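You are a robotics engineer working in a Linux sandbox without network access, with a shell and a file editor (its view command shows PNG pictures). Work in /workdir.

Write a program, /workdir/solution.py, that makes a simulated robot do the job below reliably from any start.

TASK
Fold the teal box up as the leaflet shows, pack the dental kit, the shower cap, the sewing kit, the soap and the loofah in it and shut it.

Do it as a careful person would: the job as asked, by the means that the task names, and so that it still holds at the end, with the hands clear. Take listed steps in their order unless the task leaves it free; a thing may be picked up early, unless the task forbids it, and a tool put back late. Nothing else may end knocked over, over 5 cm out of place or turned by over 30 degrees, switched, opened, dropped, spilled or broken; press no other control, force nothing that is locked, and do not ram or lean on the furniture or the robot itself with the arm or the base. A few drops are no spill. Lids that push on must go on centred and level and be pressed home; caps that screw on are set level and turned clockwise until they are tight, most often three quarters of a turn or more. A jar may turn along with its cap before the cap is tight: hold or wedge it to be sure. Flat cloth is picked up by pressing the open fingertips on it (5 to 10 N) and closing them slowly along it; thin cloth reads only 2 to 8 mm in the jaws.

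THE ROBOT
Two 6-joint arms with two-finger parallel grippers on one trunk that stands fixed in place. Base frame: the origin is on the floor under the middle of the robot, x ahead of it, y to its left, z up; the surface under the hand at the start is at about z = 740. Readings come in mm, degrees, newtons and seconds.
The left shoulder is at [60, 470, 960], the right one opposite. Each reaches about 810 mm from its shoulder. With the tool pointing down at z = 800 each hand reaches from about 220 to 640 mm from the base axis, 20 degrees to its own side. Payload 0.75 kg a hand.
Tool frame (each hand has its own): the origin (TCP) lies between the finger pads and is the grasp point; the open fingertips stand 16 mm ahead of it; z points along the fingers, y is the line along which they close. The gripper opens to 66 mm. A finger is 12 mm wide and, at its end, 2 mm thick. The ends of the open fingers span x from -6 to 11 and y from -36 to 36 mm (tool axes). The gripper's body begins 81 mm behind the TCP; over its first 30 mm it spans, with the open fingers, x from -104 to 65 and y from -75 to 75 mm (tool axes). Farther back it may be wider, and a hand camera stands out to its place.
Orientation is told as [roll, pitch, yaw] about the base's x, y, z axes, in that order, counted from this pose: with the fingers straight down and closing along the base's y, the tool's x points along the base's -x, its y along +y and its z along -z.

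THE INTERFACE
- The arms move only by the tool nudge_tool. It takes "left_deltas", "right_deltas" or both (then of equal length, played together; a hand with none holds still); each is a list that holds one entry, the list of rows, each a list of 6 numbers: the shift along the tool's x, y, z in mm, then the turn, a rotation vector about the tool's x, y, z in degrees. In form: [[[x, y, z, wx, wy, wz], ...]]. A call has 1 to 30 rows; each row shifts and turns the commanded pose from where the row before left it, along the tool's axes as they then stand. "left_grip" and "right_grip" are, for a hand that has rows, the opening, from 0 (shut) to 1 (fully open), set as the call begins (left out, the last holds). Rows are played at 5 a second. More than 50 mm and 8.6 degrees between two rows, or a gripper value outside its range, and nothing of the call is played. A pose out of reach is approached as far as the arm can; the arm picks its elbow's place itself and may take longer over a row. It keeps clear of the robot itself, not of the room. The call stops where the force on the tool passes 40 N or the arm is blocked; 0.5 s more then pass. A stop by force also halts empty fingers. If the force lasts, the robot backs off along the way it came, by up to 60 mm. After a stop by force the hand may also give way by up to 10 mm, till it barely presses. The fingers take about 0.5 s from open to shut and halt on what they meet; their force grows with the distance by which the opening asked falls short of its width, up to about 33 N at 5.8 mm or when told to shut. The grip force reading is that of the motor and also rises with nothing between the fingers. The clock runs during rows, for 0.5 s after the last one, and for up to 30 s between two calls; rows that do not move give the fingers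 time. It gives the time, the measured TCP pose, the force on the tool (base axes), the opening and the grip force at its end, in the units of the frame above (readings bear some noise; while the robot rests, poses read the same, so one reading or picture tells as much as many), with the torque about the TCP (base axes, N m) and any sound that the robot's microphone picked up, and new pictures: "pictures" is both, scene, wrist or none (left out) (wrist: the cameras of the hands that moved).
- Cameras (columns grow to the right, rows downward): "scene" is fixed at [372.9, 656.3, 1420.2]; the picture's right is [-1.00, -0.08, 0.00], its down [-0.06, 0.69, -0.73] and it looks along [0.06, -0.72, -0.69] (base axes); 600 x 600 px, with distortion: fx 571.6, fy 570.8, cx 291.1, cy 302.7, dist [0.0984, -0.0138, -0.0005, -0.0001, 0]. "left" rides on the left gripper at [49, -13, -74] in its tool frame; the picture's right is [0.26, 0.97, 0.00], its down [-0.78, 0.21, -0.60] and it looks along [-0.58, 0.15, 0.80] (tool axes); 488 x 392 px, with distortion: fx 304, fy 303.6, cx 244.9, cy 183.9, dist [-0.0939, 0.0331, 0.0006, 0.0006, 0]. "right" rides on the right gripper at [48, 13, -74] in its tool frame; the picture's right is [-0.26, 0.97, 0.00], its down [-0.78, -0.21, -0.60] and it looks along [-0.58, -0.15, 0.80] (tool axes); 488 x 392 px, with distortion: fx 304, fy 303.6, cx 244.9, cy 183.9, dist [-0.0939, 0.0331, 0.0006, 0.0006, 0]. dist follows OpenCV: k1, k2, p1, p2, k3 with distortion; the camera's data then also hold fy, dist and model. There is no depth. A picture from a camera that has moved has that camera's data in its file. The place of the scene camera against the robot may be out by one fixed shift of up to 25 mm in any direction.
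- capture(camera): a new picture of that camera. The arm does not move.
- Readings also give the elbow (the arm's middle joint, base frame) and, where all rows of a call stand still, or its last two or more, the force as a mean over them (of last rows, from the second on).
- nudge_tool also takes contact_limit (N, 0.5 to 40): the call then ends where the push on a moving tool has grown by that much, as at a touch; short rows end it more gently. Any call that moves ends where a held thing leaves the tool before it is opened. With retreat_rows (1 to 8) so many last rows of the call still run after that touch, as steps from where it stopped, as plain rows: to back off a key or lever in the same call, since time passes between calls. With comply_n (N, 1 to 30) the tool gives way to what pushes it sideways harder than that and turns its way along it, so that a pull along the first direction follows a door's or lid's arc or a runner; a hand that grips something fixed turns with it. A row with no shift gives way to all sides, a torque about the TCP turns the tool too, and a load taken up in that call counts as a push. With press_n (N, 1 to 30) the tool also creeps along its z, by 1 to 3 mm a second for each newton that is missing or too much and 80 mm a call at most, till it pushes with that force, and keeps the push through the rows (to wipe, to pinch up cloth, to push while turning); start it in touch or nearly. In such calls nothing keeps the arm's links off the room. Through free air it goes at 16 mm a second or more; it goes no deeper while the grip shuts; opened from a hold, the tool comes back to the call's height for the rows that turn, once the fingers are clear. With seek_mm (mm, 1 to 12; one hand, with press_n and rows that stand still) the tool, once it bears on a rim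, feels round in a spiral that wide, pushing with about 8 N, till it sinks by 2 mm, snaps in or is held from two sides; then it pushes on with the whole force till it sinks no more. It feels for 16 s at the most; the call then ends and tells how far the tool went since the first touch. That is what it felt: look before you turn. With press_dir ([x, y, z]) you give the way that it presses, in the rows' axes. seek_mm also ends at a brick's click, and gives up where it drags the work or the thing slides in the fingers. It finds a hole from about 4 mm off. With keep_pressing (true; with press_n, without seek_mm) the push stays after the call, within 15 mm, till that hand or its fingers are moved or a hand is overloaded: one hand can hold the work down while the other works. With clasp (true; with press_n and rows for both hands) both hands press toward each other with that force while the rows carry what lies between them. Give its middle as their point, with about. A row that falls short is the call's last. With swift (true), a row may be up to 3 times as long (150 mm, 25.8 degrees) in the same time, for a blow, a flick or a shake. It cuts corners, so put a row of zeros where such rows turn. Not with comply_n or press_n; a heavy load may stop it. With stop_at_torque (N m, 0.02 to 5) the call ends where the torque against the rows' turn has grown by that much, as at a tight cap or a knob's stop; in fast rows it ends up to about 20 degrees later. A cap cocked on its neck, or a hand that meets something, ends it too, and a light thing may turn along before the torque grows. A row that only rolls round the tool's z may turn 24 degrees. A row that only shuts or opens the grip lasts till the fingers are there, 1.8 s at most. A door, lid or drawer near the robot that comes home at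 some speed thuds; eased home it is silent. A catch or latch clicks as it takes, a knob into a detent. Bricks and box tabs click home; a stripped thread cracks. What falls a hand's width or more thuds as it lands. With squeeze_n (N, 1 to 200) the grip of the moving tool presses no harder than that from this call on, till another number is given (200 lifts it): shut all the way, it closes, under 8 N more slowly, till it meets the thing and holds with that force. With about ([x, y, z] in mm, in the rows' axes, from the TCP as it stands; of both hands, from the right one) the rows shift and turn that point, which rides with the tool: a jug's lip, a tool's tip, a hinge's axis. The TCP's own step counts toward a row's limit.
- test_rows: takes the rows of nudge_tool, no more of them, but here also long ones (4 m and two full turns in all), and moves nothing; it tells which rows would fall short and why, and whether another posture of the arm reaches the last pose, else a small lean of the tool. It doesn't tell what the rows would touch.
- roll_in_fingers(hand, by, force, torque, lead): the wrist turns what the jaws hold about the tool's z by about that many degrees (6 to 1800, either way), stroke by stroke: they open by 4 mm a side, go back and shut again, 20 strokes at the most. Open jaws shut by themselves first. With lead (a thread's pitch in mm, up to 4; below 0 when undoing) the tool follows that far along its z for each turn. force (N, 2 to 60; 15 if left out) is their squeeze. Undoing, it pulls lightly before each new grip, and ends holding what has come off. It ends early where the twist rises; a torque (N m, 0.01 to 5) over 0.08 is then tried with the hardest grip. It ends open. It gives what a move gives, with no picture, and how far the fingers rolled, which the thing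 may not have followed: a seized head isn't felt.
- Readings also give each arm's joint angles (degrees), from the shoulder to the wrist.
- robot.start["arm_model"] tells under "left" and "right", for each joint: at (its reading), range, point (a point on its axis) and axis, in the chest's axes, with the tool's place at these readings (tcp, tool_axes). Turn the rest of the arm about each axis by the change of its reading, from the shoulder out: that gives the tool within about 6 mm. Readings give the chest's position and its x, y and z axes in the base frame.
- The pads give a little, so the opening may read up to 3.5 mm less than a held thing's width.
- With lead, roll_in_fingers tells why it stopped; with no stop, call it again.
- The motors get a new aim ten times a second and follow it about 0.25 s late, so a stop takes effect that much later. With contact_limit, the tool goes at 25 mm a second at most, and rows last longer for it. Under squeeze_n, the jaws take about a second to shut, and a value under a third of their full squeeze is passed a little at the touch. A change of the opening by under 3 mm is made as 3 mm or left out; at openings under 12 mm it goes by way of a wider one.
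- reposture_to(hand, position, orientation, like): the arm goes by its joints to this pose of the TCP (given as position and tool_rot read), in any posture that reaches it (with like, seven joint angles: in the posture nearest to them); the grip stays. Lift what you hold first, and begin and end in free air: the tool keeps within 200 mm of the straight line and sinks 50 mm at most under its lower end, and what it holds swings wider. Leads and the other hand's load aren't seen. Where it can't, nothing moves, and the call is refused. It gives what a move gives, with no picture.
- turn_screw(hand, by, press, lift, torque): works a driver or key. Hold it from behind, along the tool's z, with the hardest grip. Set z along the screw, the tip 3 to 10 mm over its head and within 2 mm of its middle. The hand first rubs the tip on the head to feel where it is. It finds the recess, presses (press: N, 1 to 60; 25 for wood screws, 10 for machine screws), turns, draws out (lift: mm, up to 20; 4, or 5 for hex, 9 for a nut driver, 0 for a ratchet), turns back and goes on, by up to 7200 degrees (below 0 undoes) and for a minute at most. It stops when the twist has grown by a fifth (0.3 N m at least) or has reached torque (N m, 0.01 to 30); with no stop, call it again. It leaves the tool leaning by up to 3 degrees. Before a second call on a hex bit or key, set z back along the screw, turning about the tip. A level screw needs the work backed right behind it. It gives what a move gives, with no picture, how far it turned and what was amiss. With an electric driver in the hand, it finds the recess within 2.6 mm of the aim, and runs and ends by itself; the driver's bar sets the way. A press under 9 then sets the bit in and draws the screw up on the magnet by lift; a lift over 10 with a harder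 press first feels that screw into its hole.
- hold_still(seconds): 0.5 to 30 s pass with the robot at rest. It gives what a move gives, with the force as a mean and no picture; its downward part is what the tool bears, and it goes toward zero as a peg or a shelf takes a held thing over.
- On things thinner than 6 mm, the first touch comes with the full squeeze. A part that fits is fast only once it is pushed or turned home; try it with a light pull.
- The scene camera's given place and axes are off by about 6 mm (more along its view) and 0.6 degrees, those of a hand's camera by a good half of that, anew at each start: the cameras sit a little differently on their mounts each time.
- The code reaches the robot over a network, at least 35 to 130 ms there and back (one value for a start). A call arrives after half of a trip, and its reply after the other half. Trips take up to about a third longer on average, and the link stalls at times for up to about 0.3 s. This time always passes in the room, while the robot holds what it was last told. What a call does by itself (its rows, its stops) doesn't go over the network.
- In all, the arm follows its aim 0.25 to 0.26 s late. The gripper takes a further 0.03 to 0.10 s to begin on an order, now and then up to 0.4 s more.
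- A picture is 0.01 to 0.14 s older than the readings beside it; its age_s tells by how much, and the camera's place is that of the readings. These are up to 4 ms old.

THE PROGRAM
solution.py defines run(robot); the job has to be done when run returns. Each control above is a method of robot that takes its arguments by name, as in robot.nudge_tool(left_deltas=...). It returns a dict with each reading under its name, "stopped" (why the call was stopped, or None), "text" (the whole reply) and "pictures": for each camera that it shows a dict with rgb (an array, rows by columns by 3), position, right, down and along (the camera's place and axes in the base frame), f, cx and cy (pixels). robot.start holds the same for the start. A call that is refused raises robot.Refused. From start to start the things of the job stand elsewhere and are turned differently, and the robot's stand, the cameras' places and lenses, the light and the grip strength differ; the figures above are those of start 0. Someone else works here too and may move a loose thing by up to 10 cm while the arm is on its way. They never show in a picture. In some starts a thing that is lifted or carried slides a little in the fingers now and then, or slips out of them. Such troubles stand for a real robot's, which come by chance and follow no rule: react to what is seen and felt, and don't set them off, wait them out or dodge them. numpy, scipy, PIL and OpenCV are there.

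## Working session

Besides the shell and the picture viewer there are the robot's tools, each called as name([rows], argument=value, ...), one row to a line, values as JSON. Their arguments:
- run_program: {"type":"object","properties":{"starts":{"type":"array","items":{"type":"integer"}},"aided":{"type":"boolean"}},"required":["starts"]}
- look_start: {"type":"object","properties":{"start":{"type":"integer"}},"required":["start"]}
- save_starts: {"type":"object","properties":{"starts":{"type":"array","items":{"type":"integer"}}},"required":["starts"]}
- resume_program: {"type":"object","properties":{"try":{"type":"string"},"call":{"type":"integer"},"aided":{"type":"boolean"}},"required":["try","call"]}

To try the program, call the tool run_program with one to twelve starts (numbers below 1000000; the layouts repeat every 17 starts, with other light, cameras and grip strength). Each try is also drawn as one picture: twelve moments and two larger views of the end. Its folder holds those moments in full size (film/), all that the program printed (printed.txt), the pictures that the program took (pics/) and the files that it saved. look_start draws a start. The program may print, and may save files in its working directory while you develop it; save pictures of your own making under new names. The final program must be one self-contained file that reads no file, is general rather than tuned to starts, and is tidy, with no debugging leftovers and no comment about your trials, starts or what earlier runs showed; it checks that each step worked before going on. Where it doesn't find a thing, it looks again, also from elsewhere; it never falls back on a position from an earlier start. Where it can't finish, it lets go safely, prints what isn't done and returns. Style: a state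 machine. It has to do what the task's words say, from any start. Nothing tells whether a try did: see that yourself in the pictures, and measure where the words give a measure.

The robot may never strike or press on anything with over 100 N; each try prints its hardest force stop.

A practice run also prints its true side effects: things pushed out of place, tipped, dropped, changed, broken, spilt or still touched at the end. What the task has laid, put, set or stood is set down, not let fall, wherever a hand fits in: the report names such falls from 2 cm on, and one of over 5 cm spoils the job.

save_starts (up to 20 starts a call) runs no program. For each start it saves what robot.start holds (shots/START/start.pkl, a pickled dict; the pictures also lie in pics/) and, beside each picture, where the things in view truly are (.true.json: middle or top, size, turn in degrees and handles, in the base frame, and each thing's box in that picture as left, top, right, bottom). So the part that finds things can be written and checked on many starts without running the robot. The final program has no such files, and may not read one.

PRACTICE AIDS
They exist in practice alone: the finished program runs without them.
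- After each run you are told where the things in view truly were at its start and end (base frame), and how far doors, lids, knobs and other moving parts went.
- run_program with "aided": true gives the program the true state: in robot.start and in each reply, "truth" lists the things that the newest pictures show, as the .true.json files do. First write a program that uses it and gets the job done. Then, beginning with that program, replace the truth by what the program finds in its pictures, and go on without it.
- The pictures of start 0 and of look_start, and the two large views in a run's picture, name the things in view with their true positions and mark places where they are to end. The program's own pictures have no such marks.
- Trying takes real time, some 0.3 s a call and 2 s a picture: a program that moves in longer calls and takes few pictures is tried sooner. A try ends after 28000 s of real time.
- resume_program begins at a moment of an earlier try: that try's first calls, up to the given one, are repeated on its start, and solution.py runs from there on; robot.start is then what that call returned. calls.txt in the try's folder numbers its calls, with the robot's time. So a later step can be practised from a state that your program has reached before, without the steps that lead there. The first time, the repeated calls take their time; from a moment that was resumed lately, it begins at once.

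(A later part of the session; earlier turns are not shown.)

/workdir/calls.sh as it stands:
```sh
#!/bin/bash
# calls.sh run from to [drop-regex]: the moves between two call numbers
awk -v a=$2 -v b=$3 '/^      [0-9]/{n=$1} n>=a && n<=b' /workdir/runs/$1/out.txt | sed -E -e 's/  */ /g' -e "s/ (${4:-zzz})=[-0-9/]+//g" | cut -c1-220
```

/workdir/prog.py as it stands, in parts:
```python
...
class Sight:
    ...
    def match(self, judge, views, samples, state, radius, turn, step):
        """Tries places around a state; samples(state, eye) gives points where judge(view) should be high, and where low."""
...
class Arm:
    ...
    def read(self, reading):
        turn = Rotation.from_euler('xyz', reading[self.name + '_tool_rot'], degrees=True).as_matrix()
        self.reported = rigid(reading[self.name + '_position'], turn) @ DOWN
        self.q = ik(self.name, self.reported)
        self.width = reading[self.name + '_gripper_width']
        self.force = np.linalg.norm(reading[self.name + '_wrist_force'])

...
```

```bash
cd /workdir && ./calls.sh 082_start39 247 318 'L|R|lbe|rbe|ba'
```

```text
 248 L[19 56 33] e[-1 1 0] F[0 -3 2] g0 R[6 -172 50] e[-1 3 0] F[-7 -4 2] g66 344,86,742/20/0 rfe=89 lfe=88
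 252 L[18 57 12] e[-2 2 0] F[0 -1 2] g0 344,86,742/20/0 rfe=89 lfe=88
 253 L[22 54 5] e[2 -1 2] F[-4 7 6] g0 344,85,741/20/0 rfe=89 lfe=88
 254 L[22 54 4] e[2 -1 1] F[-2 6 26] g0 345,85,741/20/0 rfe=89 lfe=88
 256 R[85 -10 49] e[-2 0 0] F[4 -9 1] g66 L[-140 4 4] e[1 2 1] F[-6 -1 26] g0 345,85,741/20/0 rfe=89 lfe=88
 257 R[83 -9 17] e[0 0 0] F[4 -8 2] g66 L[-140 4 4] e[1 2 1] F[-6 -3 27] g0 345,85,741/20/0 rfe=89 lfe=88
 258 R[81 -10 6] e[-1 0 1] F[4 -8 2] g66 L[-140 4 4] e[1 2 1] F[-6 -3 27] g0 345,85,741/20/0 rfe=89 lfe=88
 259 R[81 -10 3] e[-1 0 -2] F[2 -2 6] g66 L[-140 4 4] e[1 2 1] F[-7 -2 27] g0 345,85,741/20/0 rfe=89 lfe=88
 260 R[79 -9 3] e[3 0 1] F[5 -9 4] g66 L[-140 4 4] e[1 2 1] F[-6 -3 29] g0 345,85,741/20/0 rfe=89 lfe=88
 261 R[74 -11 3] e[1 -1 1] F[7 -2 4] g66 L[-140 4 4] e[1 2 1] F[-15 -3 28] g0 345,85,741/20/0 rfe=89 lfe=88
 262 R[74 -11 4] e[1 -1 1] F[3 5 1] g66 L[-140 4 4] e[2 2 1] F[-10 -1 27] g0 345,85,741/20/0 rfe=89 lfe=88
 263 R[74 -12 6] e[1 -1 2] F[4 6 2] g66 L[-140 4 4] e[2 2 1] F[-11 -3 26] g0 345,85,741/20/0 fr=2 rfe=89 lfe=88
 264 R[76 1 6] e[3 1 1] F[13 -13 8] g66 L[-139 5 4] e[2 3 1] F[-9 -3 26] g0 346,84,741/21/0 fr=2 rfe=89 lfe=88
 265 R[72 0 36] e[9 1 -6] F[8 -2 -5] g66 L[-139 5 4] e[2 3 1] F[-12 -4 24] g0 346,84,741/21/0 fr=9 to=8 in=7 rfe=89 lfe=88
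 266 R[64 9 36] e[23 8 -2] F[20 -14 8] g66 L[-140 7 5] e[2 5 2] F[-13 -3 26] g0 348,86,741/22/0 to=22 in=19 rfe=89 lfe=88
 267 R[-3 -1 34] e[-2 3 2] F[8 -5 3] g66 L[-140 7 5] e[2 5 2] F[-7 -1 24] g0 349,86,741/22/0 fr=7 to=22 in=117 rfe=89 lfe=88
 268 R[-4 -1 34] e[-2 3 1] F[6 -3 2] g66 L[-140 7 5] e[2 5 2] F[-6 0 25] g0 349,86,741/22/0 fr=7 to=22 in=118 rfe=89 lfe=88
 269 R[41 -8 18] e[5 -2 -3] F[-2 3 0] g66 L[-140 7 5] e[2 5 2] F[-7 -3 22] g0 349,86,741/22/0 to=9 in=63 rfe=89 lfe=88
 270 R[30 -7 15] e[3 -1 0] F[9 -8 4] g66 L[-140 7 5] e[2 5 2] F[-8 -2 23] g0 349,86,741/22/0 to=9 in=64 rfe=89 lfe=88
 271 R[29 -5 24] e[7 1 -4] F[8 -3 -6] g66 L[-140 7 5] e[2 5 2] F[-9 0 23] g0 349,86,741/22/0 fr=8 to=9 in=64 rfe=89 lfe=88
 272 R[4 -3 61] e[9 3 2] F[17 -14 12] g66 L[-140 8 4] e[2 6 1] F[-8 0 22] g0 350,86,741/22/0 fr=54 to=10 in=63 rfe=89 lfe=88
 273 R[31 -7 33] e[-1 -2 0] F[5 -8 1] g66 L[-139 8 4] e[2 6 1] F[-4 -2 21] g0 350,86,741/22/0 fr=23 to=9 in=63 rfe=89 lfe=88
 274 R[39 -4 113] e[3 2 -2] F[0 1 -4] g66 L[-139 8 4] e[2 6 1] F[-3 -2 20] g0 350,86,741/22/0 fr=23 to=9 in=63 rfe=89 lfe=88
 275 L[26 53 5] e[6 -2 2] F[-1 5 8] g0 350,86,741/22/0 fr=23 to=9 in=63 rfe=89 lfe=88
 276 L[23 57 69] e[3 2 1] F[0 0 -5] g0 350,86,742/22/0 fr=23 to=9 in=63 rfe=89 lfe=88
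 277 L[184 -53 157] e[4 0 2] F[-8 7 0] g66 R[-86 -113 201] e[0 -2 -2] F[9 5 -1] g66 350,86,742/22/0 fr=23 to=9 in=63 rfe=89 lfe=88
 see 280 box [347.5 84.6 22.1 0. ] err [-2.5 -1.4] 0.1 tilt 0 moved 8 fr=18/23 to=60/9 in=14/63 rfe=88/89 lfe=89/88
== 280 t458 real805 fold inner right margin 28
 281 L[-20 56 38] e[0 1 2] F[4 -6 -5] g0 R[-29 -142 89] e[-1 -3 -5] F[0 0 3] g66 350,86,742/22/0 fr=23 to=9 in=63 rfe=90 lfe=88
 286 L[-21 55 17] e[-1 0 3] F[-2 5 4] g0 350,86,742/22/0 fr=23 to=9 in=63 rfe=90 lfe=88
 287 L[-19 53 6] e[1 -2 0] F[-2 6 6] g0 351,85,741/22/0 fr=23 to=9 in=63 rfe=90 lfe=88
 288 L[-19 53 6] e[1 -2 0] F[-2 3 26] g0 351,85,741/22/0 fr=23 to=9 in=63 rfe=90 lfe=88
 290 R[55 -20 90] e[2 -2 -4] F[-4 8 -4] g66 L[-140 -9 6] e[2 1 0] F[-3 -3 27] g0 351,85,741/22/0 fr=23 to=9 in=63 rfe=90 lfe=88
 291 R[44 -14 67] e[0 -2 1] F[2 -6 2] g66 L[-140 -9 6] e[2 1 0] F[-3 -4 28] g0 351,85,741/22/0 fr=23 to=9 in=63 rfe=89 lfe=88
 292 R[27 -1 16] e[2 1 0] F[3 -6 4] g66 L[-140 -9 6] e[2 1 0] F[-4 -3 28] g0 351,85,741/22/0 fr=23 to=9 in=63 rfe=89 lfe=88
 293 R[-18 -6 62] e[2 -1 -2] F[6 -5 4] g66 L[-140 -9 6] e[2 1 0] F[-8 -1 30] g0 351,85,741/22/0 fr=83 to=9 in=63 rfe=89 lfe=89
 294 R[-18 -7 59] e[-1 -3 -3] F[4 -5 4] g59 L[-139 -9 6] e[2 1 0] F[-8 -1 25] g0 351,85,741/22/0 fr=88 to=9 in=63 rfe=89 lfe=89
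 295 R[-17 -6 58] e[-2 -3 -1] F[3 0 4] g52 L[-139 -9 6] e[2 1 0] F[-8 -2 24] g0 351,85,741/22/0 fr=90 to=9 in=63 rfe=90 lfe=90
 296 R[-14 -6 56] e[-2 -3 -1] F[2 1 3] g46 L[-139 -9 6] e[2 1 0] F[-7 -1 24] g0 351,85,741/22/0 fr=90 to=10 in=65 rfe=90 lfe=90
 297 R[-12 -5 54] e[-2 -2 0] F[4 -2 3] g39 L[-139 -8 6] e[2 1 0] F[-7 0 24] g0 351,85,741/22/0 fr=90 to=10 in=68 rfe=91 lfe=91
 298 R[-15 -3 49] e[-1 -1 -1] F[7 -7 3] g39 L[-139 -9 6] e[2 1 0] F[-8 -2 25] g0 352,85,741/22/0 fr=90 to=13 in=86 rfe=90 lfe=90
 299 R[-17 -1 34] e[0 -1 -4] F[6 -7 5] g39 L[-139 -9 5] e[2 1 0] F[-5 -3 26] g0 352,85,741/22/0 fr=90 to=17 in=110 rfe=90 lfe=90
 300 R[-13 -1 23] e[0 -1 -7] F[7 -7 6] g30 L[-139 -8 5] e[2 1 0] F[-6 -2 26] g0 352,85,741/23/0 fr=90 to=18 in=128 rfe=90 lfe=90
 301 R[-13 -4 4] e[0 -4 -1] F[7 -7 16] g30 L[-139 -8 5] e[2 2 0] F[-5 -2 23] g0 352,85,741/23/0 fr=89 to=16 in=130 rfe=90 lfe=90
 302 R[-12 -4 4] e[-4 -4 -1] F[-7 6 5] g29 L[-139 -8 5] e[2 2 0] F[-4 -1 24] g0 352,85,741/23/0 fr=89 to=13 in=133 rfe=90 lfe=90
 303 R[-12 -4 4] e[-9 -4 -1] F[-12 11 0] g29 L[-139 -8 6] e[2 1 0] F[-3 -2 24] g0 352,85,741/23/0 fr=89 to=13 in=133 rfe=90 lfe=90
 304 R[-12 -4 4] e[-10 -4 -1] F[-11 11 -6] g29 L[-139 -9 6] e[3 1 0] F[-4 -4 24] g0 352,85,741/22/0 fr=89 to=13 in=133 rfe=90 lfe=90
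 305 R[-10 -2 11] e[-8 -2 7] F[15 -17 12] g28 L[-138 -8 6] e[3 2 0] F[-6 -4 29] g0 353,84,744/23/2 fr=91 to=13 in=135 rfe=91 lfe=91
 306 R[-8 -1 11] e[-6 -1 7] F[14 -17 11] g27 L[-137 -9 6] e[5 1 1] F[-3 -3 28] g0 353,83,744/24/2 fr=91 to=12 in=138 rfe=90 lfe=90
 307 R[-6 0 12] e[-4 -1 8] F[15 -17 11] g26 L[-136 -10 6] e[6 0 1] F[-2 -3 28] g0 353,82,745/24/2 fr=91 to=13 in=138 rfe=90 lfe=90
 308 R[-7 0 12] e[-5 0 7] F[14 -15 11] g26 L[-136 -9 6] e[6 1 1] F[-3 -2 27] g0 353,82,745/24/2 fr=91 to=13 in=138 rfe=90 lfe=90
inner: the card is not between the jaws
 STOP stopped in row 2 (left hand): the force on the tool passed its limit at 40 N (the readings are from after the stop); the commanded pose is now the measured one
 309 R[-10 -81 8] e[0 0 0] F[4 3 1] g41 353,83,741/24/0 fr=84 to=11 in=119 rfe=89 lfe=89
The right hand is held up: stopped in row 2 (left hand): the force on the tool passed its limit at 40 N (the readings are from after the stop); the commanded pose is now the measured one
 310 L[-19 45 13] e[1 -10 7] F[1 0 -4] g0 353,83,742/24/0 fr=84 to=9 in=121 rfe=89 lfe=89
 311 L[-17 44 87] e[3 -11 16] F[0 0 -4] g0 353,83,742/24/0 fr=84 to=9 in=121 rfe=89 lfe=89
 312 L[43 -86 337] e[-2 1 24] F[-5 8 -4] g66 353,83,742/24/0 fr=84 to=9 in=121 rfe=89 lfe=89
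 314 R[-160 -7 161] e[-3 3 2] F[4 7 -1] g66 324,105,742/17/0 fr=52 to=9 in=84 rfe=89 lfe=88
 see 318 box [327.4 90. 17.3 0. ] err [ 3.4 -15. ] 0.3 tilt 0 moved 25 fr=65/52 to=47/9 in=57/84 rfe=88/89 lfe=89/88
== 318 t508 real903 fold inner right margin 27
```

```bash
cd /workdir && for d in runs/07[6-9]* runs/08[02]*; do [ -f $d/out.txt ] && { echo -n "$(basename $d) "; grep -m1 -E "fold front" $d/out.txt | cut -d' ' -f7 | tr '\n' ' '; grep -B1 -m1 -E "^== .*fold inner" $d/out.txt | head -1 | grep -oE "(fr|to|in)=[-0-9/]+" | tr '\n' ' '; echo; }; done
```

```text
076_start0 left fr=27/27 to=37/60 in=30/6 
076_start1 
076_start15 right fr=24/23 to=40/56 in=27/10 
076_start2 left fr=27/24 to=41/58 in=25/11 
077_start1 left fr=28/25 to=54/58 in=7/6 
077_start16 left fr=36/26 to=52/58 in=2/8 
077_start3 
077_start5 left fr=29/28 to=41/60 in=24/7 
079_start0 left fr=25/25 to=38/60 in=28/6 
079_start1 left fr=26/27 to=57/60 in=12/4 
079_start10 left fr=29/28 to=42/63 in=19/1 
079_start13 right fr=29/25 to=41/52 in=22/15 
079_start2 
079_start3 right fr=31/31 to=63/63 in=9/9 
079_start6 right fr=28/24 to=42/59 in=21/7 
079_start9 
080_start19 right fr=40/25 to=44/52 in=7/22 
080_start21 right fr=34/27 to=54/63 in=10/6 
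080_start24 left fr=26/25 to=40/57 in=22/6 
080_start25 left fr=30/29 to=50/65 in=17/3 
080_start28 left fr=28/30 to=60/61 in=12/7 
080_start29 left fr=24/28 to=56/61 in=17/6 
080_start31 left fr=27/27 to=58/65 in=11/5 
080_start32 right fr=31/29 to=60/63 in=9/8 
082_start34 left fr=23/23 to=44/57 in=19/5 
082_start37 right fr=25/23 to=51/9 in=13/61 
082_start39 right fr=18/23 to=60/9 in=14/63 
082_start40 left fr=34/25 to=61/59 in=-4/6 
082_start43 right fr=23/22 to=19/60 in=54/9 
082_start44 left fr=31/32 to=50/64 in=20/5 
082_start46 
082_start50 left fr=30/28 to=57/67 in=9/3 
```

```bash
cd /workdir && ./calls.sh 082_start37 252 262 'L|R|lfe|rfe|lbe|rbe|ba' | sed -E 's/ L\[.*g0//'; echo; ./calls.sh 082_start43 326 376 'L|R|lfe|rfe|lbe|rbe|ba' | sed -E 's/ L\[.*g0//'
```

```text
 252 R[76 -10 7] e[1 2 1] F[1 4 4] g66 318,117,741/12/0
 253 R[76 -11 8] e[1 1 2] F[1 1 3] g66 318,117,741/11/0 fr=2
 254 R[77 1 8] e[3 2 0] F[17 -9 9] g66 318,116,741/12/0 fr=2
 255 R[74 0 35] e[9 3 -8] F[9 -2 -5] g66 318,116,741/12/0 fr=8 to=8 in=7
 256 R[45 6 42] e[2 7 2] F[13 -3 4] g66 320,117,741/13/0 fr=4 to=22 in=42
 257 R[2 -2 35] e[2 4 0] F[13 -6 4] g66 320,117,741/13/0 fr=7 to=22 in=114
 258 R[0 -2 35] e[0 4 0] F[14 -6 3] g66 320,117,741/13/0 fr=7 to=21 in=117
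 259 R[40 -8 18] e[2 -1 -6] F[-7 6 -5] g66 320,117,741/13/0 to=9 in=61
 260 R[30 -6 16] e[3 1 -2] F[12 -6 7] g66 320,117,741/13/0 to=8 in=62
 261 R[29 -6 22] e[6 2 -8] F[11 -2 -6] g66 321,117,741/13/0 fr=7 to=9 in=62
 262 R[5 -1 61] e[8 6 -1] F[22 -11 16] g66 323,119,741/13/0 fr=52 to=10 in=62

 326 R[78 -12 7] e[1 1 1] F[4 5 4] g66 331,118,741/29/0 fr=2
 327 R[79 1 7] e[3 2 0] F[9 -9 3] g66 331,118,741/29/0
 328 R[75 0 38] e[9 2 -6] F[6 -1 -5] g66 332,118,741/29/0 fr=9 to=7 in=6
 329 R[72 7 36] e[27 8 -4] F[17 -13 6] g66 333,118,741/30/0 fr=6 to=14 in=13
 330 R[1 -3 36] e[0 3 1] F[10 -9 2] g66 333,119,741/30/0 fr=8 to=112 in=19
 331 R[-2 -3 36] e[-3 3 1] F[5 -2 4] g66 333,119,741/30/0 fr=7 to=115 in=19
 332 R[42 -5 20] e[3 3 -4] F[0 2 2] g66 333,118,741/30/0 to=60 in=9
 333 R[28 -5 18] e[-1 3 1] F[5 -5 3] g66 333,118,741/30/0 to=63 in=9
 334 R[26 -5 28] e[2 3 -1] F[4 4 -8] g66 333,118,741/30/0 fr=12 to=63 in=9
 335 R[7 -5 57] e[9 2 -5] F[11 -7 5] g66 334,118,741/30/0 fr=50 to=63 in=9
 336 R[32 -7 37] e[-3 0 2] F[3 -8 2] g66 334,118,741/30/0 fr=22 to=60 in=9
 337 R[41 -5 114] e[1 2 -3] F[-2 3 -4] g66 334,118,741/30/0 fr=22 to=60 in=9
 338 334,118,741/30/0 fr=22 to=60 in=9
 339 334,118,742/30/0 fr=22 to=60 in=9
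 340 L[-134 60 245] e[1 1 0] F[0 -2 -5] g66 R[-103 -95 200] e[-2 0 -3] F[11 4 -1] g66 334,118,742/30/0 fr=22 to=60 in=9
 see 343 box [334.3 116.1 30.5 0. ] err [ 0.3 -1.9] 0.5 tilt 0 moved 6 fr=23/22 to=19/60 in=54/9
== 343 t562 real923 fold inner right margin 28
 344 R[-28 -142 97] e[1 -3 1] F[1 -1 2] g66 334,118,742/30/0 fr=22 to=60 in=9
 348 334,118,742/30/0 fr=22 to=60 in=9
 349 334,117,741/30/0 fr=22 to=60 in=9
 350 334,117,741/30/0 fr=22 to=60 in=9
 352 R[55 -18 97] e[2 1 1] F[0 2 2] g66 335,117,741/30/0 fr=22 to=60 in=9
 353 R[41 -13 70] e[-1 -1 1] F[3 -7 3] g66 335,117,741/30/0 fr=22 to=60 in=9
 354 R[23 -2 19] e[0 0 1] F[3 -7 3] g66 335,117,741/30/0 fr=22 to=60 in=9
 355 R[-20 -7 60] e[0 -2 -4] F[6 -10 0] g66 335,117,741/30/0 fr=89 to=60 in=9
 356 R[-18 -5 61] e[0 0 0] F[5 -8 3] g59 335,117,741/30/0 fr=90 to=60 in=9
 357 R[-15 -6 57] e[0 -2 -2] F[3 2 3] g52 335,117,741/30/0 fr=90 to=60 in=9
 358 R[-13 -6 56] e[0 -2 -1] F[3 1 2] g45 335,117,741/30/0 fr=90 to=60 in=9
 STOP stopped in row 1 (left hand): the force on the tool passed its limit at 40 N (the readings are from after the stop); the commanded pose is now the measured one
 359 R[-10 -5 54] e[0 0 0] F[1 1 1] g39 333,121,741/30/0 fr=83 to=70 in=9
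 360 332,122,741/30/0 fr=80 to=72 in=10
 361 R[-17 -4 57] e[-6 -2 2] F[3 -1 -1] g39 331,123,741/30/0 fr=89 to=61 in=9
 362 R[-22 -3 54] e[-7 -2 3] F[5 -7 3] g39 331,123,741/30/0 fr=90 to=73 in=10
 363 R[-24 -3 40] e[-7 -3 2] F[7 -8 5] g39 331,124,741/30/0 fr=90 to=97 in=17
 364 R[-21 -2 33] e[-7 -2 3] F[1 -2 7] g32 331,124,741/30/0 fr=90 to=98 in=34
 365 R[-21 -6 5] e[-7 -6 0] F[0 -1 9] g32 331,124,741/30/0 fr=90 to=98 in=54
 366 R[-18 -5 5] e[-9 -6 0] F[-5 4 -2] g25 331,124,741/30/0 fr=89 to=93 in=68
 367 R[-13 -5 6] e[-8 -5 1] F[-4 4 -3] g14 331,124,741/30/0 fr=89 to=72 in=101
 368 R[-10 -5 6] e[-7 -5 1] F[0 -5 -7] g8 331,125,742/31/0 fr=90 to=70 in=110
 369 R[-10 -3 11] e[-7 -4 7] F[10 -19 5] g9 332,126,744/31/2 fr=90 to=74 in=106
 370 R[-10 -2 11] e[-7 -3 6] F[11 -18 7] g10 332,126,744/31/2 fr=90 to=78 in=103
 371 R[-10 -3 11] e[-7 -3 7] F[10 -16 4] g9 332,126,744/31/2 fr=90 to=80 in=100 heard: click, click
 372 R[-10 -3 12] e[-7 -3 7] F[9 -15 4] g9 332,126,744/31/2 fr=90 to=80 in=100
 373 R[-7 2 11] e[-4 1 7] F[-1 -1 1] g30 332,126,741/31/0 fr=90 to=80 in=99
 374 R[-2 2 82] e[1 1 2] F[-1 3 -5] g30 332,126,741/31/0 fr=90 to=80 in=99
 375 332,127,741/31/0 fr=90 to=80 in=99
 376 332,127,741/31/0 fr=90 to=80 in=99
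```

```bash
cd /workdir && for r in 082_start34 082_start40 082_start44 082_start50 080_start19 080_start21 080_start32 079_start10; do n=$(grep -m1 "fold front" runs/$r/out.txt | cut -d' ' -f2); h=$(grep -m1 "fold front" runs/$r/out.txt | cut -d' ' -f7); echo "$r $h"; ./calls.sh $r $n $((n+32)) 'L|R|lfe|rfe|lbe|rbe|ba' | grep 'g66 [LR].*g0' | sed -n '9,13p' | sed -E 's/g66 [LR]\[.*g0//'; done
```

```text
082_start34 left
 252 L[75 -14 4] e[1 -1 0] F[7 6 3]  373,225,741/176/0 fr=2
 253 L[73 -3 7] e[-1 -2 1] F[5 -7 -6]  373,224,741/176/0 fr=3
 254 L[66 -5 43] e[2 -2 1] F[7 1 -4]  373,224,741/176/0 fr=12 to=9 in=8
 255 L[36 -3 40] e[-5 -2 2] F[6 5 4]  373,222,741/175/0 fr=8 to=44 in=17
 256 L[-3 -10 35] e[-2 -3 2] F[5 2 3]  373,222,741/175/0 fr=8 to=109 in=14
082_start40 left
 268 L[74 -4 7] e[0 -3 -1] F[9 10 2]  334,40,741/160/0 fr=2
 269 L[68 -5 42] e[4 -3 -2] F[6 1 -5]  334,40,741/160/0 fr=12 to=8 in=8
 270 L[49 -6 43] e[8 -5 2] F[10 7 5]  334,39,741/159/0 to=40 in=20
 271 L[1 -10 35] e[1 -4 0] F[8 8 4]  335,39,741/159/0 fr=10 to=110 in=15
 272 L[-2 -10 36] e[-1 -4 0] F[5 2 3]  335,39,741/159/0 fr=9 to=112 in=14
082_start44 left
 285 L[76 -15 7] e[1 -2 0] F[8 5 2]  335,176,741/167/0 fr=2
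 286 L[74 -4 8] e[0 -2 1] F[6 -8 -6]  335,176,741/167/0 fr=3
 287 L[66 -6 45] e[2 -2 2] F[6 0 -4]  335,176,741/167/0 fr=13 to=10 in=9
 288 L[37 -6 42] e[-5 -4 2] F[6 3 6]  335,176,741/166/0 fr=2 to=53 in=17
 289 L[-3 -10 36] e[-3 -2 1] F[6 7 3]  335,176,741/166/0 fr=8 to=114 in=13
082_start50 left
 259 L[66 4 45] e[2 2 2] F[20 -3 -2]  325,185,741/75/0 fr=10 to=12 in=11
 260 L[34 2 34] e[-7 1 -5] F[13 -2 -2]  325,185,741/76/0 fr=7 to=50 in=14
 261 L[-5 9 32] e[-4 3 -2] F[12 -3 -1]  325,185,741/76/0 fr=9 to=125 in=10
 262 L[-7 9 32] e[-6 3 -2] F[3 0 -1]  325,185,741/76/0 fr=9 to=127 in=10
 263 L[37 7 23] e[1 0 0] F[-12 4 2]  325,185,741/76/0 to=66 in=3
080_start19 right
 249 R[75 1 6] e[4 2 0] F[14 -13 8]  337,94,741/20/0 fr=2
 250 R[72 0 35] e[10 3 -7] F[8 -1 -5]  337,94,741/20/0 fr=9 to=7 in=6
 251 R[64 7 34] e[25 8 -4] F[21 -15 8]  338,95,741/21/0 to=21 in=20
 252 R[-5 -5 33] e[-2 1 0] F[12 -10 5]  338,94,741/21/0 fr=6 to=98 in=41
 253 R[-7 -6 33] e[-4 0 0] F[7 -4 4]  338,94,741/21/0 fr=6 to=100 in=41
080_start21 right
 213 R[75 3 5] e[1 2 -1] F[16 -3 3]  347,15,741/-20/0 fr=2
 214 R[69 5 39] e[4 2 -3] F[9 -1 -4]  347,15,741/-20/0 fr=9 to=10 in=9
 215 R[38 3 41] e[-4 2 2] F[12 -2 2]  347,15,741/-20/0 fr=11 to=41 in=17
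 216 R[-4 8 33] e[-3 2 -1] F[8 0 4]  347,15,741/-20/0 fr=7 to=119 in=14
 217 R[-5 8 34] e[-5 2 0] F[11 0 2]  347,15,741/-20/0 fr=6 to=120 in=14
080_start32 right
 243 R[75 -1 8] e[2 1 0] F[18 -9 9]  395,49,741/-5/0 fr=2
 244 R[70 -1 38] e[6 2 -6] F[11 -2 -4]  395,49,741/-5/0 fr=7 to=10 in=9
 245 R[36 -2 41] e[-5 0 1] F[11 -2 4]  395,49,741/-5/0 fr=10 to=41 in=21
 246 R[-7 -8 37] e[-6 -1 1] F[8 -3 4]  395,49,741/-5/0 fr=8 to=117 in=17
 247 R[-8 -8 37] e[-7 -1 2] F[9 -2 2]  395,49,741/-5/0 fr=5 to=119 in=16
079_start10 left
 284 L[76 -11 5] e[1 2 -1] F[5 9 4]  377,137,741/147/0 fr=2
 285 L[74 1 6] e[0 2 -1] F[8 -10 -5]  377,137,741/147/0 fr=2
 286 L[67 -1 42] e[2 2 -1] F[6 -6 -4]  377,137,741/147/0 fr=12 to=9 in=8
 287 L[61 0 41] e[19 1 2] F[13 -9 1]  377,137,741/147/0 fr=8 to=18 in=15
 288 L[-3 -5 34] e[-3 1 0] F[5 -1 3]  377,137,741/147/0 fr=8 to=118 in=10
```

```bash
cd /workdir && cat > stops.py <<'EOF'
import sys, glob, re
for d in sorted(sum((glob.glob('runs/%s*' % a) for a in sys.argv[1:]), [])):
    L = open(d + '/out.txt').read().split('\n'); st = ''; n0 = 0
    for i, l in enumerate(L):
        if l.startswith('== '): st = ' '.join(l.split()[4:7]); n0 = i
        if 'STOP' in l:
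            prev = next(x for x in L[i - 1::-1] if re.match(r'      \d', x))
            print(d[5:], st, '+%d' % (i - n0), re.sub(r'\(the readings.*|; the comm.*|stopped in |the force on the tool passed its limit at| hand', '', l.strip()[5:]), '|', ' '.join(re.findall(r'^ +\d+|[LR](?=\[)|F\[[^]]*\]', prev)).strip())
EOF
python stops.py 080 082 | grep -v -E "082_start3[79]"
```

```text
080_start19 fold right left +18 row 3 (left):  42 N  | 43 L F[2 8 16] R F[0 2 21]
080_start19 fold inner right +16 row 2 (right): the held thing left the tool | 284 R F[8 -8 7] L F[-6 -3 26]
080_start21 fold inner right +24 row 1 (left):  40 N  | 256 R F[16 -4 5] L F[-4 -4 26]
080_start24 fold inner left +23 row 1 (right):  40 N  | 264 L F[8 10 9] R F[-2 0 26]
080_start25 fold right left +19 row 3 (left):  40 N  | 45 L F[3 8 15] R F[-6 -1 16]
080_start25 fold inner left +15 row 3 (left): the held thing left the tool | 301 L F[5 -8 3] R F[3 3 21]
080_start25 fold inner left +18 row 4 (left): the held thing left the tool | 303 L F[5 -10 -3] R F[11 7 6]
080_start25 fold inner left +17 row 3 (left): the held thing left the tool | 358 L F[0 8 18] R F[2 2 20]
080_start28 fold inner left +15 row 3 (left): the held thing left the tool | 264 L F[7 6 6] R F[-6 0 28]
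080_start28 fold shut left +16 row 3 (left):  45 N  | 608 L F[1 -1 8] R F[-4 2 26]
080_start29 fold right left +18 row 3 (left):  43 N  | 62 L F[3 -2 14] R F[8 -2 24]
080_start29 fold inner left +15 row 3 (left): the held thing left the tool | 303 L F[5 6 6] R F[-2 -1 24]
080_start31 fold right left +18 row 3 (left):  41 N  | 48 L F[4 9 16] R F[8 3 22]
080_start31 fold left right +18 row 3 (right):  40 N  | 113 R F[18 -6 12] L F[-6 -3 26]
080_start31 fold left right +11 row 3 (right):  40 N  | 139 R F[21 -10 12] L F[-4 -3 26]
080_start32 fold left left +18 row 3 (left):  48 N  | 103 L F[3 -1 14] R F[-3 2 24]
080_start32 fold inner right +15 row 3 (right): the held thing left the tool | 277 R F[8 -4 6] L F[-2 -1 23]
082_start40 fold right left +18 row 3 (left):  40 N  | 46 L F[2 9 16] R F[-2 2 22]
082_start40 fold inner left +16 row 3 (left): the held thing left the tool | 303 L F[4 6 7] R F[2 -1 21]
082_start40 fold shut left +19 row 7 (right):  40 N  | 721 R F[2 -1 0]
082_start40 move_box +4 row 10 (left):  44 N  | 762 L F[-10 1 28]
082_start43 fold right left +18 row 3 (left):  46 N  | 45 L F[3 11 20] R F[6 2 26]
082_start43 fold right left +11 row 3 (left):  45 N  | 73 L F[3 13 20] R F[-1 0 22]
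082_start43 fold right left +14 row 10 (left):  40 N  | 75 R F[0 2 20]
082_start43 make_room +17 row 3 (left):  40 N  | 96 L F[1 10 12]
082_start43 make_room +20 row 6 (left):  40 N  | 98 L F[3 14 8]
082_start43 fold left right +14 row 15 (left):  40 N  | 153 R F[28 -2 8] L F[-9 -5 25]
082_start43 fold inner right +12 row 1 (left):  40 N  | 358 R F[3 1 2] L F[-9 -2 26]
082_start43 fold left_wing right +19 row 8 (right):  42 N  | 589 R F[24 7 29] L F[0 -11 29]
082_start44 fold right left +11 row 3 (left):  43 N  | 67 L F[2 8 16] R F[1 1 23]
082_start44 fold inner left +18 row 3 (left): the held thing left the tool | 348 L F[-5 -6 -5] R F[-3 1 26]
082_start44 fold left_wing right +11 row 3 (right):  40 N  | 481 R F[19 -9 12] L F[4 -1 19]
082_start46 fold right left +18 row 3 (left):  40 N  | 62 L F[4 -1 15] R F[0 -1 27]
082_start50 fold right left +18 row 3 (left):  50 N  | 44 L F[5 -2 15] R F[3 -2 17]
082_start50 fold flap left +11 row 3 (left):  40 N  | 457 L F[15 1 20] R F[0 0 20]
```

```bash
cd /workdir && ./calls.sh 082_start44 467 506 'L|R|lfe|rfe|lbe|rbe|fr|to|in'; ./calls.sh 082_start43 492 498 'L|R|lfe|rfe|lbe|rbe|fr|to|in';  ./calls.sh 082_start43 575 584 'L|R|lfe|rfe|lbe|rbe|fr|to|in'
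```

```text
 467 L[31 222 34] e[1 2 -2] F[0 -1 2] g0 507,166,791/90/35 ba=35 rw=98
 468 R[-127 220 54] e[-4 -2 -4] F[10 -5 -4] g66 507,166,791/90/35 ba=35 rw=98
 473 L[29 220 15] e[-1 0 0] F[2 3 4] g0 507,166,791/90/35 ba=35 rw=98
 474 L[30 219 6] e[0 -1 0] F[1 3 5] g0 507,166,791/90/35 ba=35 rw=98
 475 L[30 218 4] e[0 -2 -1] F[-3 1 21] g0 507,166,792/90/35 ba=35 rw=98
 477 R[30 12 54] e[2 1 -3] F[-9 5 -4] g66 L[-127 15 4] e[0 2 -1] F[6 -2 21] g0 507,166,792/90/35 ba=35 rw=98
 478 R[24 9 26] e[0 -1 1] F[7 -4 2] g66 L[-127 15 4] e[0 2 -1] F[4 0 22] g0 507,166,792/90/35 ba=35 rw=98
 479 R[21 11 15] e[-1 1 2] F[10 -5 5] g66 L[-127 15 4] e[0 2 -1] F[5 -1 22] g0 507,166,792/90/35 ba=35 rw=98
 480 R[21 11 14] e[-1 1 2] F[11 -5 14] g66 L[-127 15 4] e[0 2 -1] F[5 -1 20] g0 507,166,792/90/35 ba=35 rw=98
 481 R[21 10 13] e[5 0 0] F[19 -9 12] g66 L[-127 15 4] e[0 2 -2] F[4 -1 19] g0 507,166,792/90/35 ba=35 rw=98
 STOP stopped in row 3 (right hand): the force on the tool passed its limit at 40 N (the readings are from after the stop); the commanded pose is now the measured one
 482 R[21 11 14] e[0 0 0] F[0 0 5] g66 L[-127 15 4] e[0 0 0] F[-3 -2 8] g0 507,166,792/90/35 ba=35 rw=97
left_wing: stopped in row 3 (right hand): the force on the tool passed its limit at 40 N (the readings are from after the stop); the commanded pose is now the measured one
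 483 R[-118 222 14] e[0 0 0] F[0 1 3] g66 507,166,792/90/35 ba=35 rw=97
 484 R[-118 223 115] e[-1 1 0] F[0 0 -5] g66 507,166,792/90/35 ba=35 rw=97
 486 L[30 218 5] e[0 0 0] F[0 0 0] g0 507,166,792/90/35 ba=35 rw=97
 487 L[28 217 70] e[-1 -1 1] F[0 0 -4] g0 507,166,791/90/35 ba=35 rw=97
 488 L[-86 199 225] e[0 2 1] F[-1 0 -4] g66 R[-164 377 166] e[-3 1 -1] F[10 -2 -1] g66 507,166,791/90/35 ba=35
 see 492 box [527.1 165.3 90.3 33.3] err [20.1 -0.7] 0.3 tilt 35 moved 3 ba=33/35 rw=97/97
== 492 t781 real1269 fold left_wing right margin 28
 493 L[32 221 34] e[2 1 -1] F[0 -1 1] g0 R[-126 219 57] e[-3 -3 -1] F[-5 3 1] g66 507,166,791/90/35 ba=35 rw=97
 497 L[32 218 14] e[1 -2 -1] F[3 2 4] g0 507,166,791/90/35 ba=35 rw=97
 498 L[29 222 5] e[-1 2 -1] F[2 3 4] g0 507,166,791/90/35 ba=35 rw=97
 499 L[29 221 4] e[-1 1 -2] F[-1 1 23] g0 507,166,791/90/35 ba=35 rw=97
 501 R[29 14 55] e[3 3 -2] F[-2 2 2] g66 L[-126 12 4] e[1 -1 -2] F[0 -3 24] g0 507,166,791/90/35 ba=35 rw=97
 502 R[23 10 25] e[1 -1 1] F[7 -4 2] g66 L[-126 12 4] e[1 -1 -2] F[0 -3 24] g0 507,166,791/90/35 ba=35 rw=97
 503 R[21 11 13] e[0 1 1] F[7 -5 3] g66 L[-126 12 4] e[1 -1 -2] F[1 -2 24] g0 507,166,791/90/35 ba=35 rw=97
 504 R[23 10 5] e[2 -1 -8] F[3 0 2] g66 L[-126 12 4] e[1 -1 -2] F[0 -3 25] g0 507,166,791/90/35 ba=35 rw=97
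left_wing: the table is not where it should be
 505 R[-119 224 4] e[1 0 0] F[-5 4 2] g66 507,166,791/90/35 ba=35 rw=97
 506 R[-121 224 111] e[-1 1 -4] F[1 -1 -4] g66 507,166,791/90/35 ba=35 rw=97
 492 R[30 8 56] e[3 -2 -1] F[0 0 2] g66 L[-127 -7 6] e[0 0 1] F[-2 -8 28] g0 516,7,791/48/35 ba=35 rw=98
 493 R[23 11 26] e[0 1 1] F[6 3 3] g66 L[-127 -7 7] e[0 0 1] F[-2 -8 28] g0 516,7,791/48/35 ba=35 rw=98
 494 R[20 10 13] e[-1 -1 0] F[8 2 2] g66 L[-127 -7 7] e[0 0 1] F[-1 -6 27] g0 516,7,791/48/35 ba=35 rw=98
 495 R[21 11 6] e[0 0 -7] F[3 2 2] g66 L[-127 -7 7] e[0 0 1] F[0 -8 27] g0 516,7,791/48/35 ba=35 rw=98
left_wing: the table is not where it should be
 496 R[-118 202 5] e[0 0 0] F[-6 -3 3] g66 516,7,791/48/35 ba=35 rw=98
 497 R[-120 202 111] e[-1 0 -4] F[2 0 -5] g66 516,7,791/48/35 ba=35 rw=98
 498 L[30 219 7] e[0 -1 1] F[1 6 8] g0 517,6,791/48/35 ba=35 rw=98
 576 R[28 13 54] e[1 2 -3] F[-9 -4 -4] g66 L[-128 -6 6] e[-1 1 0] F[2 -6 27] g0 519,4,790/48/34 ba=34 rw=98
 577 R[22 12 26] e[-1 1 1] F[6 3 3] g66 L[-128 -6 6] e[-1 1 0] F[2 -6 28] g0 519,4,790/48/34 ba=34 rw=98
 578 R[22 9 14] e[1 -2 1] F[7 2 2] g66 L[-128 -6 6] e[-1 1 0] F[1 -6 27] g0 519,4,790/48/34 ba=34 rw=98
 579 R[24 10 7] e[3 -2 -5] F[-2 -1 3] g66 L[-128 -6 6] e[-1 1 0] F[0 -7 26] g0 519,4,790/48/34 ba=34 rw=98
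 580 R[16 10 6] e[1 -1 0] F[1 1 1] g66 L[-128 -6 6] e[-1 1 0] F[1 -5 26] g0 519,4,790/48/34 ba=34 rw=98
 581 R[10 13 6] e[-1 2 -1] F[17 4 4] g66 L[-128 -6 6] e[-1 1 0] F[-6 -4 24] g0 519,4,790/48/34 ba=34 rw=98
 582 R[9 14 4] e[-3 1 -4] F[-8 -4 -6] g66 L[-128 -6 6] e[-1 1 0] F[-5 -3 25] g0 519,4,790/48/34 ba=34 rw=98 lw=3
 583 R[9 17 5] e[-3 2 -4] F[-9 -4 -8] g66 L[-128 -6 6] e[-1 1 0] F[-4 -3 23] g0 519,4,790/48/34 ba=34 rw=98 lw=4
 584 R[9 7 9] e[-1 2 -1] F[18 1 0] g66 L[-128 -6 6] e[-1 1 0] F[-5 -3 23] g0 519,4,790/48/34 ba=34 rw=98 lw=7
```

```bash
cd /workdir && ./calls.sh 082_start40 696 773 'L|R|lfe|rfe|lbe|rbe|fr|to|in' | cut -c1-170
```

```text
 699 L[-15 246 173] e[0 1 1] F[-7 -6 -1] g66 R[46 -84 85] e[1 -4 -4] F[0 -1 1] g0 355,162,741/-54/0 fl=60 rw=98 lw=98
 704 R[44 -81 67] e[-1 -1 -1] F[3 -6 3] g0 355,162,741/-54/0 fl=60 rw=98 lw=98
 705 R[47 -78 60] e[2 2 1] F[1 -5 4] g0 355,162,741/-54/0 fl=60 rw=98 lw=98
 706 R[48 -77 56] e[3 3 -3] F[0 0 20] g0 355,162,741/-54/0 fl=60 rw=98 lw=98
 708 L[160 -1 172] e[0 0 0] F[-6 6 -2] g66 R[-163 -64 56] e[3 -4 -3] F[-2 -1 21] g0 355,162,741/-54/0 fl=60 rw=98 lw=98
 709 L[158 0 93] e[-2 1 1] F[2 -2 3] g66 R[-163 -66 54] e[3 -6 -4] F[0 0 19] g0 353,160,741/-54/0 ba=33 fl=60 rw=98 lw=98
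 710 L[-141 0 136] e[0 0 -3] F[1 -2 4] g66 R[-163 -66 54] e[3 -6 -4] F[-1 -1 21] g0 353,160,742/-54/0 li=53 fl=60 rw=98 lw=98
 711 L[-120 3 124] e[0 1 -2] F[-3 7 2] g66 R[-163 -66 54] e[3 -5 -4] F[1 -1 20] g0 353,160,741/-54/0 ba=87 li=60 fl=69 rw=98 lw=98
 712 L[-118 1 119] e[3 1 2] F[-1 -8 0] g59 R[-163 -66 54] e[3 -5 -4] F[4 1 19] g0 353,160,741/-54/0 ba=84 li=65 fl=85 rw=98 lw=98
 713 L[-117 2 108] e[2 2 -2] F[-4 -1 6] g49 R[-163 -66 54] e[3 -5 -4] F[4 1 19] g0 353,160,741/-54/0 ba=84 li=68 fl=114 rw=98 lw=97
 714 L[-120 1 101] e[2 1 -1] F[-3 2 6] g49 R[-163 -66 54] e[3 -6 -4] F[5 1 20] g0 353,160,741/-54/0 ba=85 li=70 fl=114 rw=97 lw=97
 715 L[-124 1 89] e[2 1 -1] F[-3 4 5] g49 R[-163 -66 54] e[3 -6 -4] F[3 1 20] g0 353,160,741/-54/0 ba=86 li=75 fl=114 rw=97 lw=97
 716 L[-129 0 70] e[1 1 2] F[-2 9 4] g49 R[-163 -66 54] e[3 -6 -4] F[4 0 19] g0 353,160,741/-54/0 ba=87 li=82 fl=114 rw=97 lw=97
 717 L[-138 -5 72] e[2 -4 4] F[2 -6 -1] g66 R[-163 -66 54] e[3 -6 -4] F[2 2 18] g0 353,160,742/-54/0 ba=87 li=82 fl=100 rw=97 lw=97
 718 L[-142 -4 73] e[-2 -4 6] F[0 -1 12] g66 R[-164 -66 54] e[3 -6 -4] F[2 0 21] g0 353,160,741/-54/0 ba=87 li=86 fl=104 rw=96 lw=96
 719 L[-141 -5 70] e[-1 -5 11] F[1 15 33] g65 R[-163 -66 54] e[3 -6 -4] F[-1 -1 19] g0 353,160,741/-54/0 ba=87 li=88 fl=111 rw=96 lw=96
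 720 L[-141 -5 70] e[-1 -6 11] F[0 17 34] g65 R[-163 -66 54] e[3 -6 -4] F[-1 1 21] g0 353,160,741/-54/0 ba=87 li=88 fl=111 rw=96 lw=96
 721 R[-164 -66 54] e[3 -6 -4] F[2 -1 0] g0 353,160,741/-54/0 ba=87 li=88 fl=111 rw=96 lw=96
 STOP stopped in row 7 (right hand): the force on the tool passed its limit at 40 N (the readings are from after the stop); the commanded pose is now the measured one
 722 R[-209 -86 56] e[0 0 0] F[-2 -2 2] g0 339,117,742/-62/0 ba=87 li=88 fl=90 rw=96 lw=96
shut: stopped in row 7 (right hand): the force on the tool passed its limit at 40 N (the readings are from after the stop); the commanded pose is now the measured one
 723 L[14 -95 85] e[16 -23 16] F[1 0 -4] g66 339,117,742/-62/0 ba=87 li=88 fl=90 rw=96 lw=96
 724 L[10 -96 132] e[12 -23 17] F[0 0 -6] g66 339,117,742/-62/0 li=88 fl=90 rw=96 lw=96
 726 R[70 -123 56] e[-1 0 0] F[2 -2 0] g0 338,117,742/-62/0 li=88 fl=90 rw=96 lw=96
 727 R[97 -147 142] e[-2 2 -3] F[-1 1 -9] g0 316,59,753/-57/7 li=66 fl=100 rw=96 lw=96
 728 L[-157 52 177] e[-4 -1 -1] F[-7 -2 -2] g66 R[-32 -146 221] e[-2 0 3] F[5 -7 0] g66 323,67,746/-50/2 ba=48 li=52 fl=67 rw=96 lw=96
 see 732 box [328.3 76.3 311.7 0. ] err [5.3 9.3] 1.7 tilt 2 moved 88 ba=64/48 li=36/52 fl=56/67 rw=98/96 lw=100/96
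== 732 t1181 real1782 move_box
 733 L[-96 11 91] e[5 -3 8] F[-12 0 17] g35 R[331 -376 175] e[-1 -2 1] F[2 5 -1] g66 357,27,747/-46/3 ba=46 li=71 fl=94 lw=96
the box seems moved
Trouble: the box has moved
 737 R[330 -377 175] e[0 -1 0] F[3 4 0] g66 358,27,747/-46/3 ba=46 li=72 fl=93 lw=97
 738 R[331 -376 194] e[0 0 0] F[0 0 -4] g66 358,27,747/-46/3 ba=46 li=72 fl=93 lw=97
 739 L[-95 8 91] e[1 -1 1] F[0 1 -2] g49 363,23,747/-47/3 ba=46 li=72 fl=83 lw=97
 740 L[-97 9 114] e[-1 -1 0] F[0 0 -5] g50 363,23,747/-47/3 ba=51 li=59 fl=67 lw=97
== 740 t1202 real1813 review
 741 L[-56 -93 204] e[-1 -3 2] F[1 0 -3] g66 R[135 -187 218] e[-4 1 -1] F[-1 -6 -1] g66 365,23,747/-48/3 li=54 fl=67 lw=97
 see 744 box [361.8 23.9 313.2 0. ] err [-3.2 0.9] 1.2 tilt 3 moved 62 ba=60/51 li=41/54 fl=62/67 rw=99/97 lw=99/97
== 744 t1205 real1818 move_box
 745 L[-101 46 87] e[1 1 2] F[-8 1 1] g39 365,23,747/-48/3 ba=36 li=61 fl=92 lw=97
the box seems moved
Trouble: the box has moved
 748 R[67 -178 218] e[-1 1 0] F[-1 -6 0] g66 365,23,747/-48/3 ba=36 li=61 fl=92 lw=97
 749 R[67 -180 238] e[-1 -1 0] F[-1 1 -5] g66 365,23,747/-48/3 ba=36 li=61 fl=92 lw=97
 750 L[-100 47 88] e[0 1 1] F[-8 0 1] g50 365,23,747/-48/3 ba=36 li=61 fl=92 lw=97
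 751 L[-101 49 114] e[0 2 0] F[0 0 -5] g50 365,23,747/-48/3 ba=36 li=51 fl=67 lw=97
== 751 t1223 real1846 review
 752 L[-62 -89 199] e[-5 0 -3] F[1 0 -4] g66 R[64 -193 245] e[0 0 0] F[1 1 -5] g66 365,23,747/-48/3 li=51 fl=67 rw=97 lw=97
 see 756 box [363.8 25.4 312.5 0. ] err [-1.2 2.4] 0.5 tilt 3 moved 3 ba=48/36 li=38/51 fl=69/67 rw=101/97 lw=97/97
== 756 t1225 real1850 move_box
 757 L[-106 49 85] e[-4 4 0] F[2 0 2] g39 365,23,747/-48/3 ba=37 li=51 fl=67 lw=97
 761 L[-96 50 47] e[5 5 17] F[-14 0 26] g36 367,20,748/-47/4 li=92 fl=65 lw=97
 762 L[-95 50 47] e[6 5 17] F[-10 1 28] g2 371,19,748/-46/4 li=92 fl=66 lw=97
 STOP stopped in row 10 (left hand): the force on the tool passed its limit at 44 N (the readings are from after the stop); the commanded pose is now the measured one
 763 L[-180 61 47] e[0 0 0] F[2 0 4] g2 323,87,752/-46/5 li=91 fl=67 lw=97
Trouble: stopped in row 10 (left hand): the force on the tool passed its limit at 44 N (the readings are from after the stop); the commanded pose is now the measured one
 764 R[67 -195 239] e[0 0 -6] F[-1 -1 1] g66 323,87,752/-46/5 li=91 fl=67 lw=97
 765 R[67 -196 256] e[0 -1 -10] F[-1 1 -4] g66 323,87,752/-46/5 li=91 fl=67 lw=97
 767 L[-179 61 47] e[0 0 0] F[1 1 0] g16 329,87,742/-39/0 li=88 fl=67 lw=97
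 768 L[-179 61 116] e[0 0 1] F[0 0 -6] g16 329,87,742/-39/0 ba=17 li=49 fl=66 lw=97
== 769 t1252 real1892 review
 770 L[-177 -103 244] e[-3 0 -2] F[0 -1 -5] g66 R[66 -192 245] e[0 0 -1] F[1 0 3] g66 329,87,742/-39/0 li=49 fl=66 lw=97
 see 773 box [326.7 85.2 321.6 0. ] err [-2.3 -1.8] 0.6 tilt 0 moved 75 ba=27/17 li=36/49 fl=77/66 rw=101/97 lw=102/97
== 773 t1255 real1896 fold shut left margin 17
```

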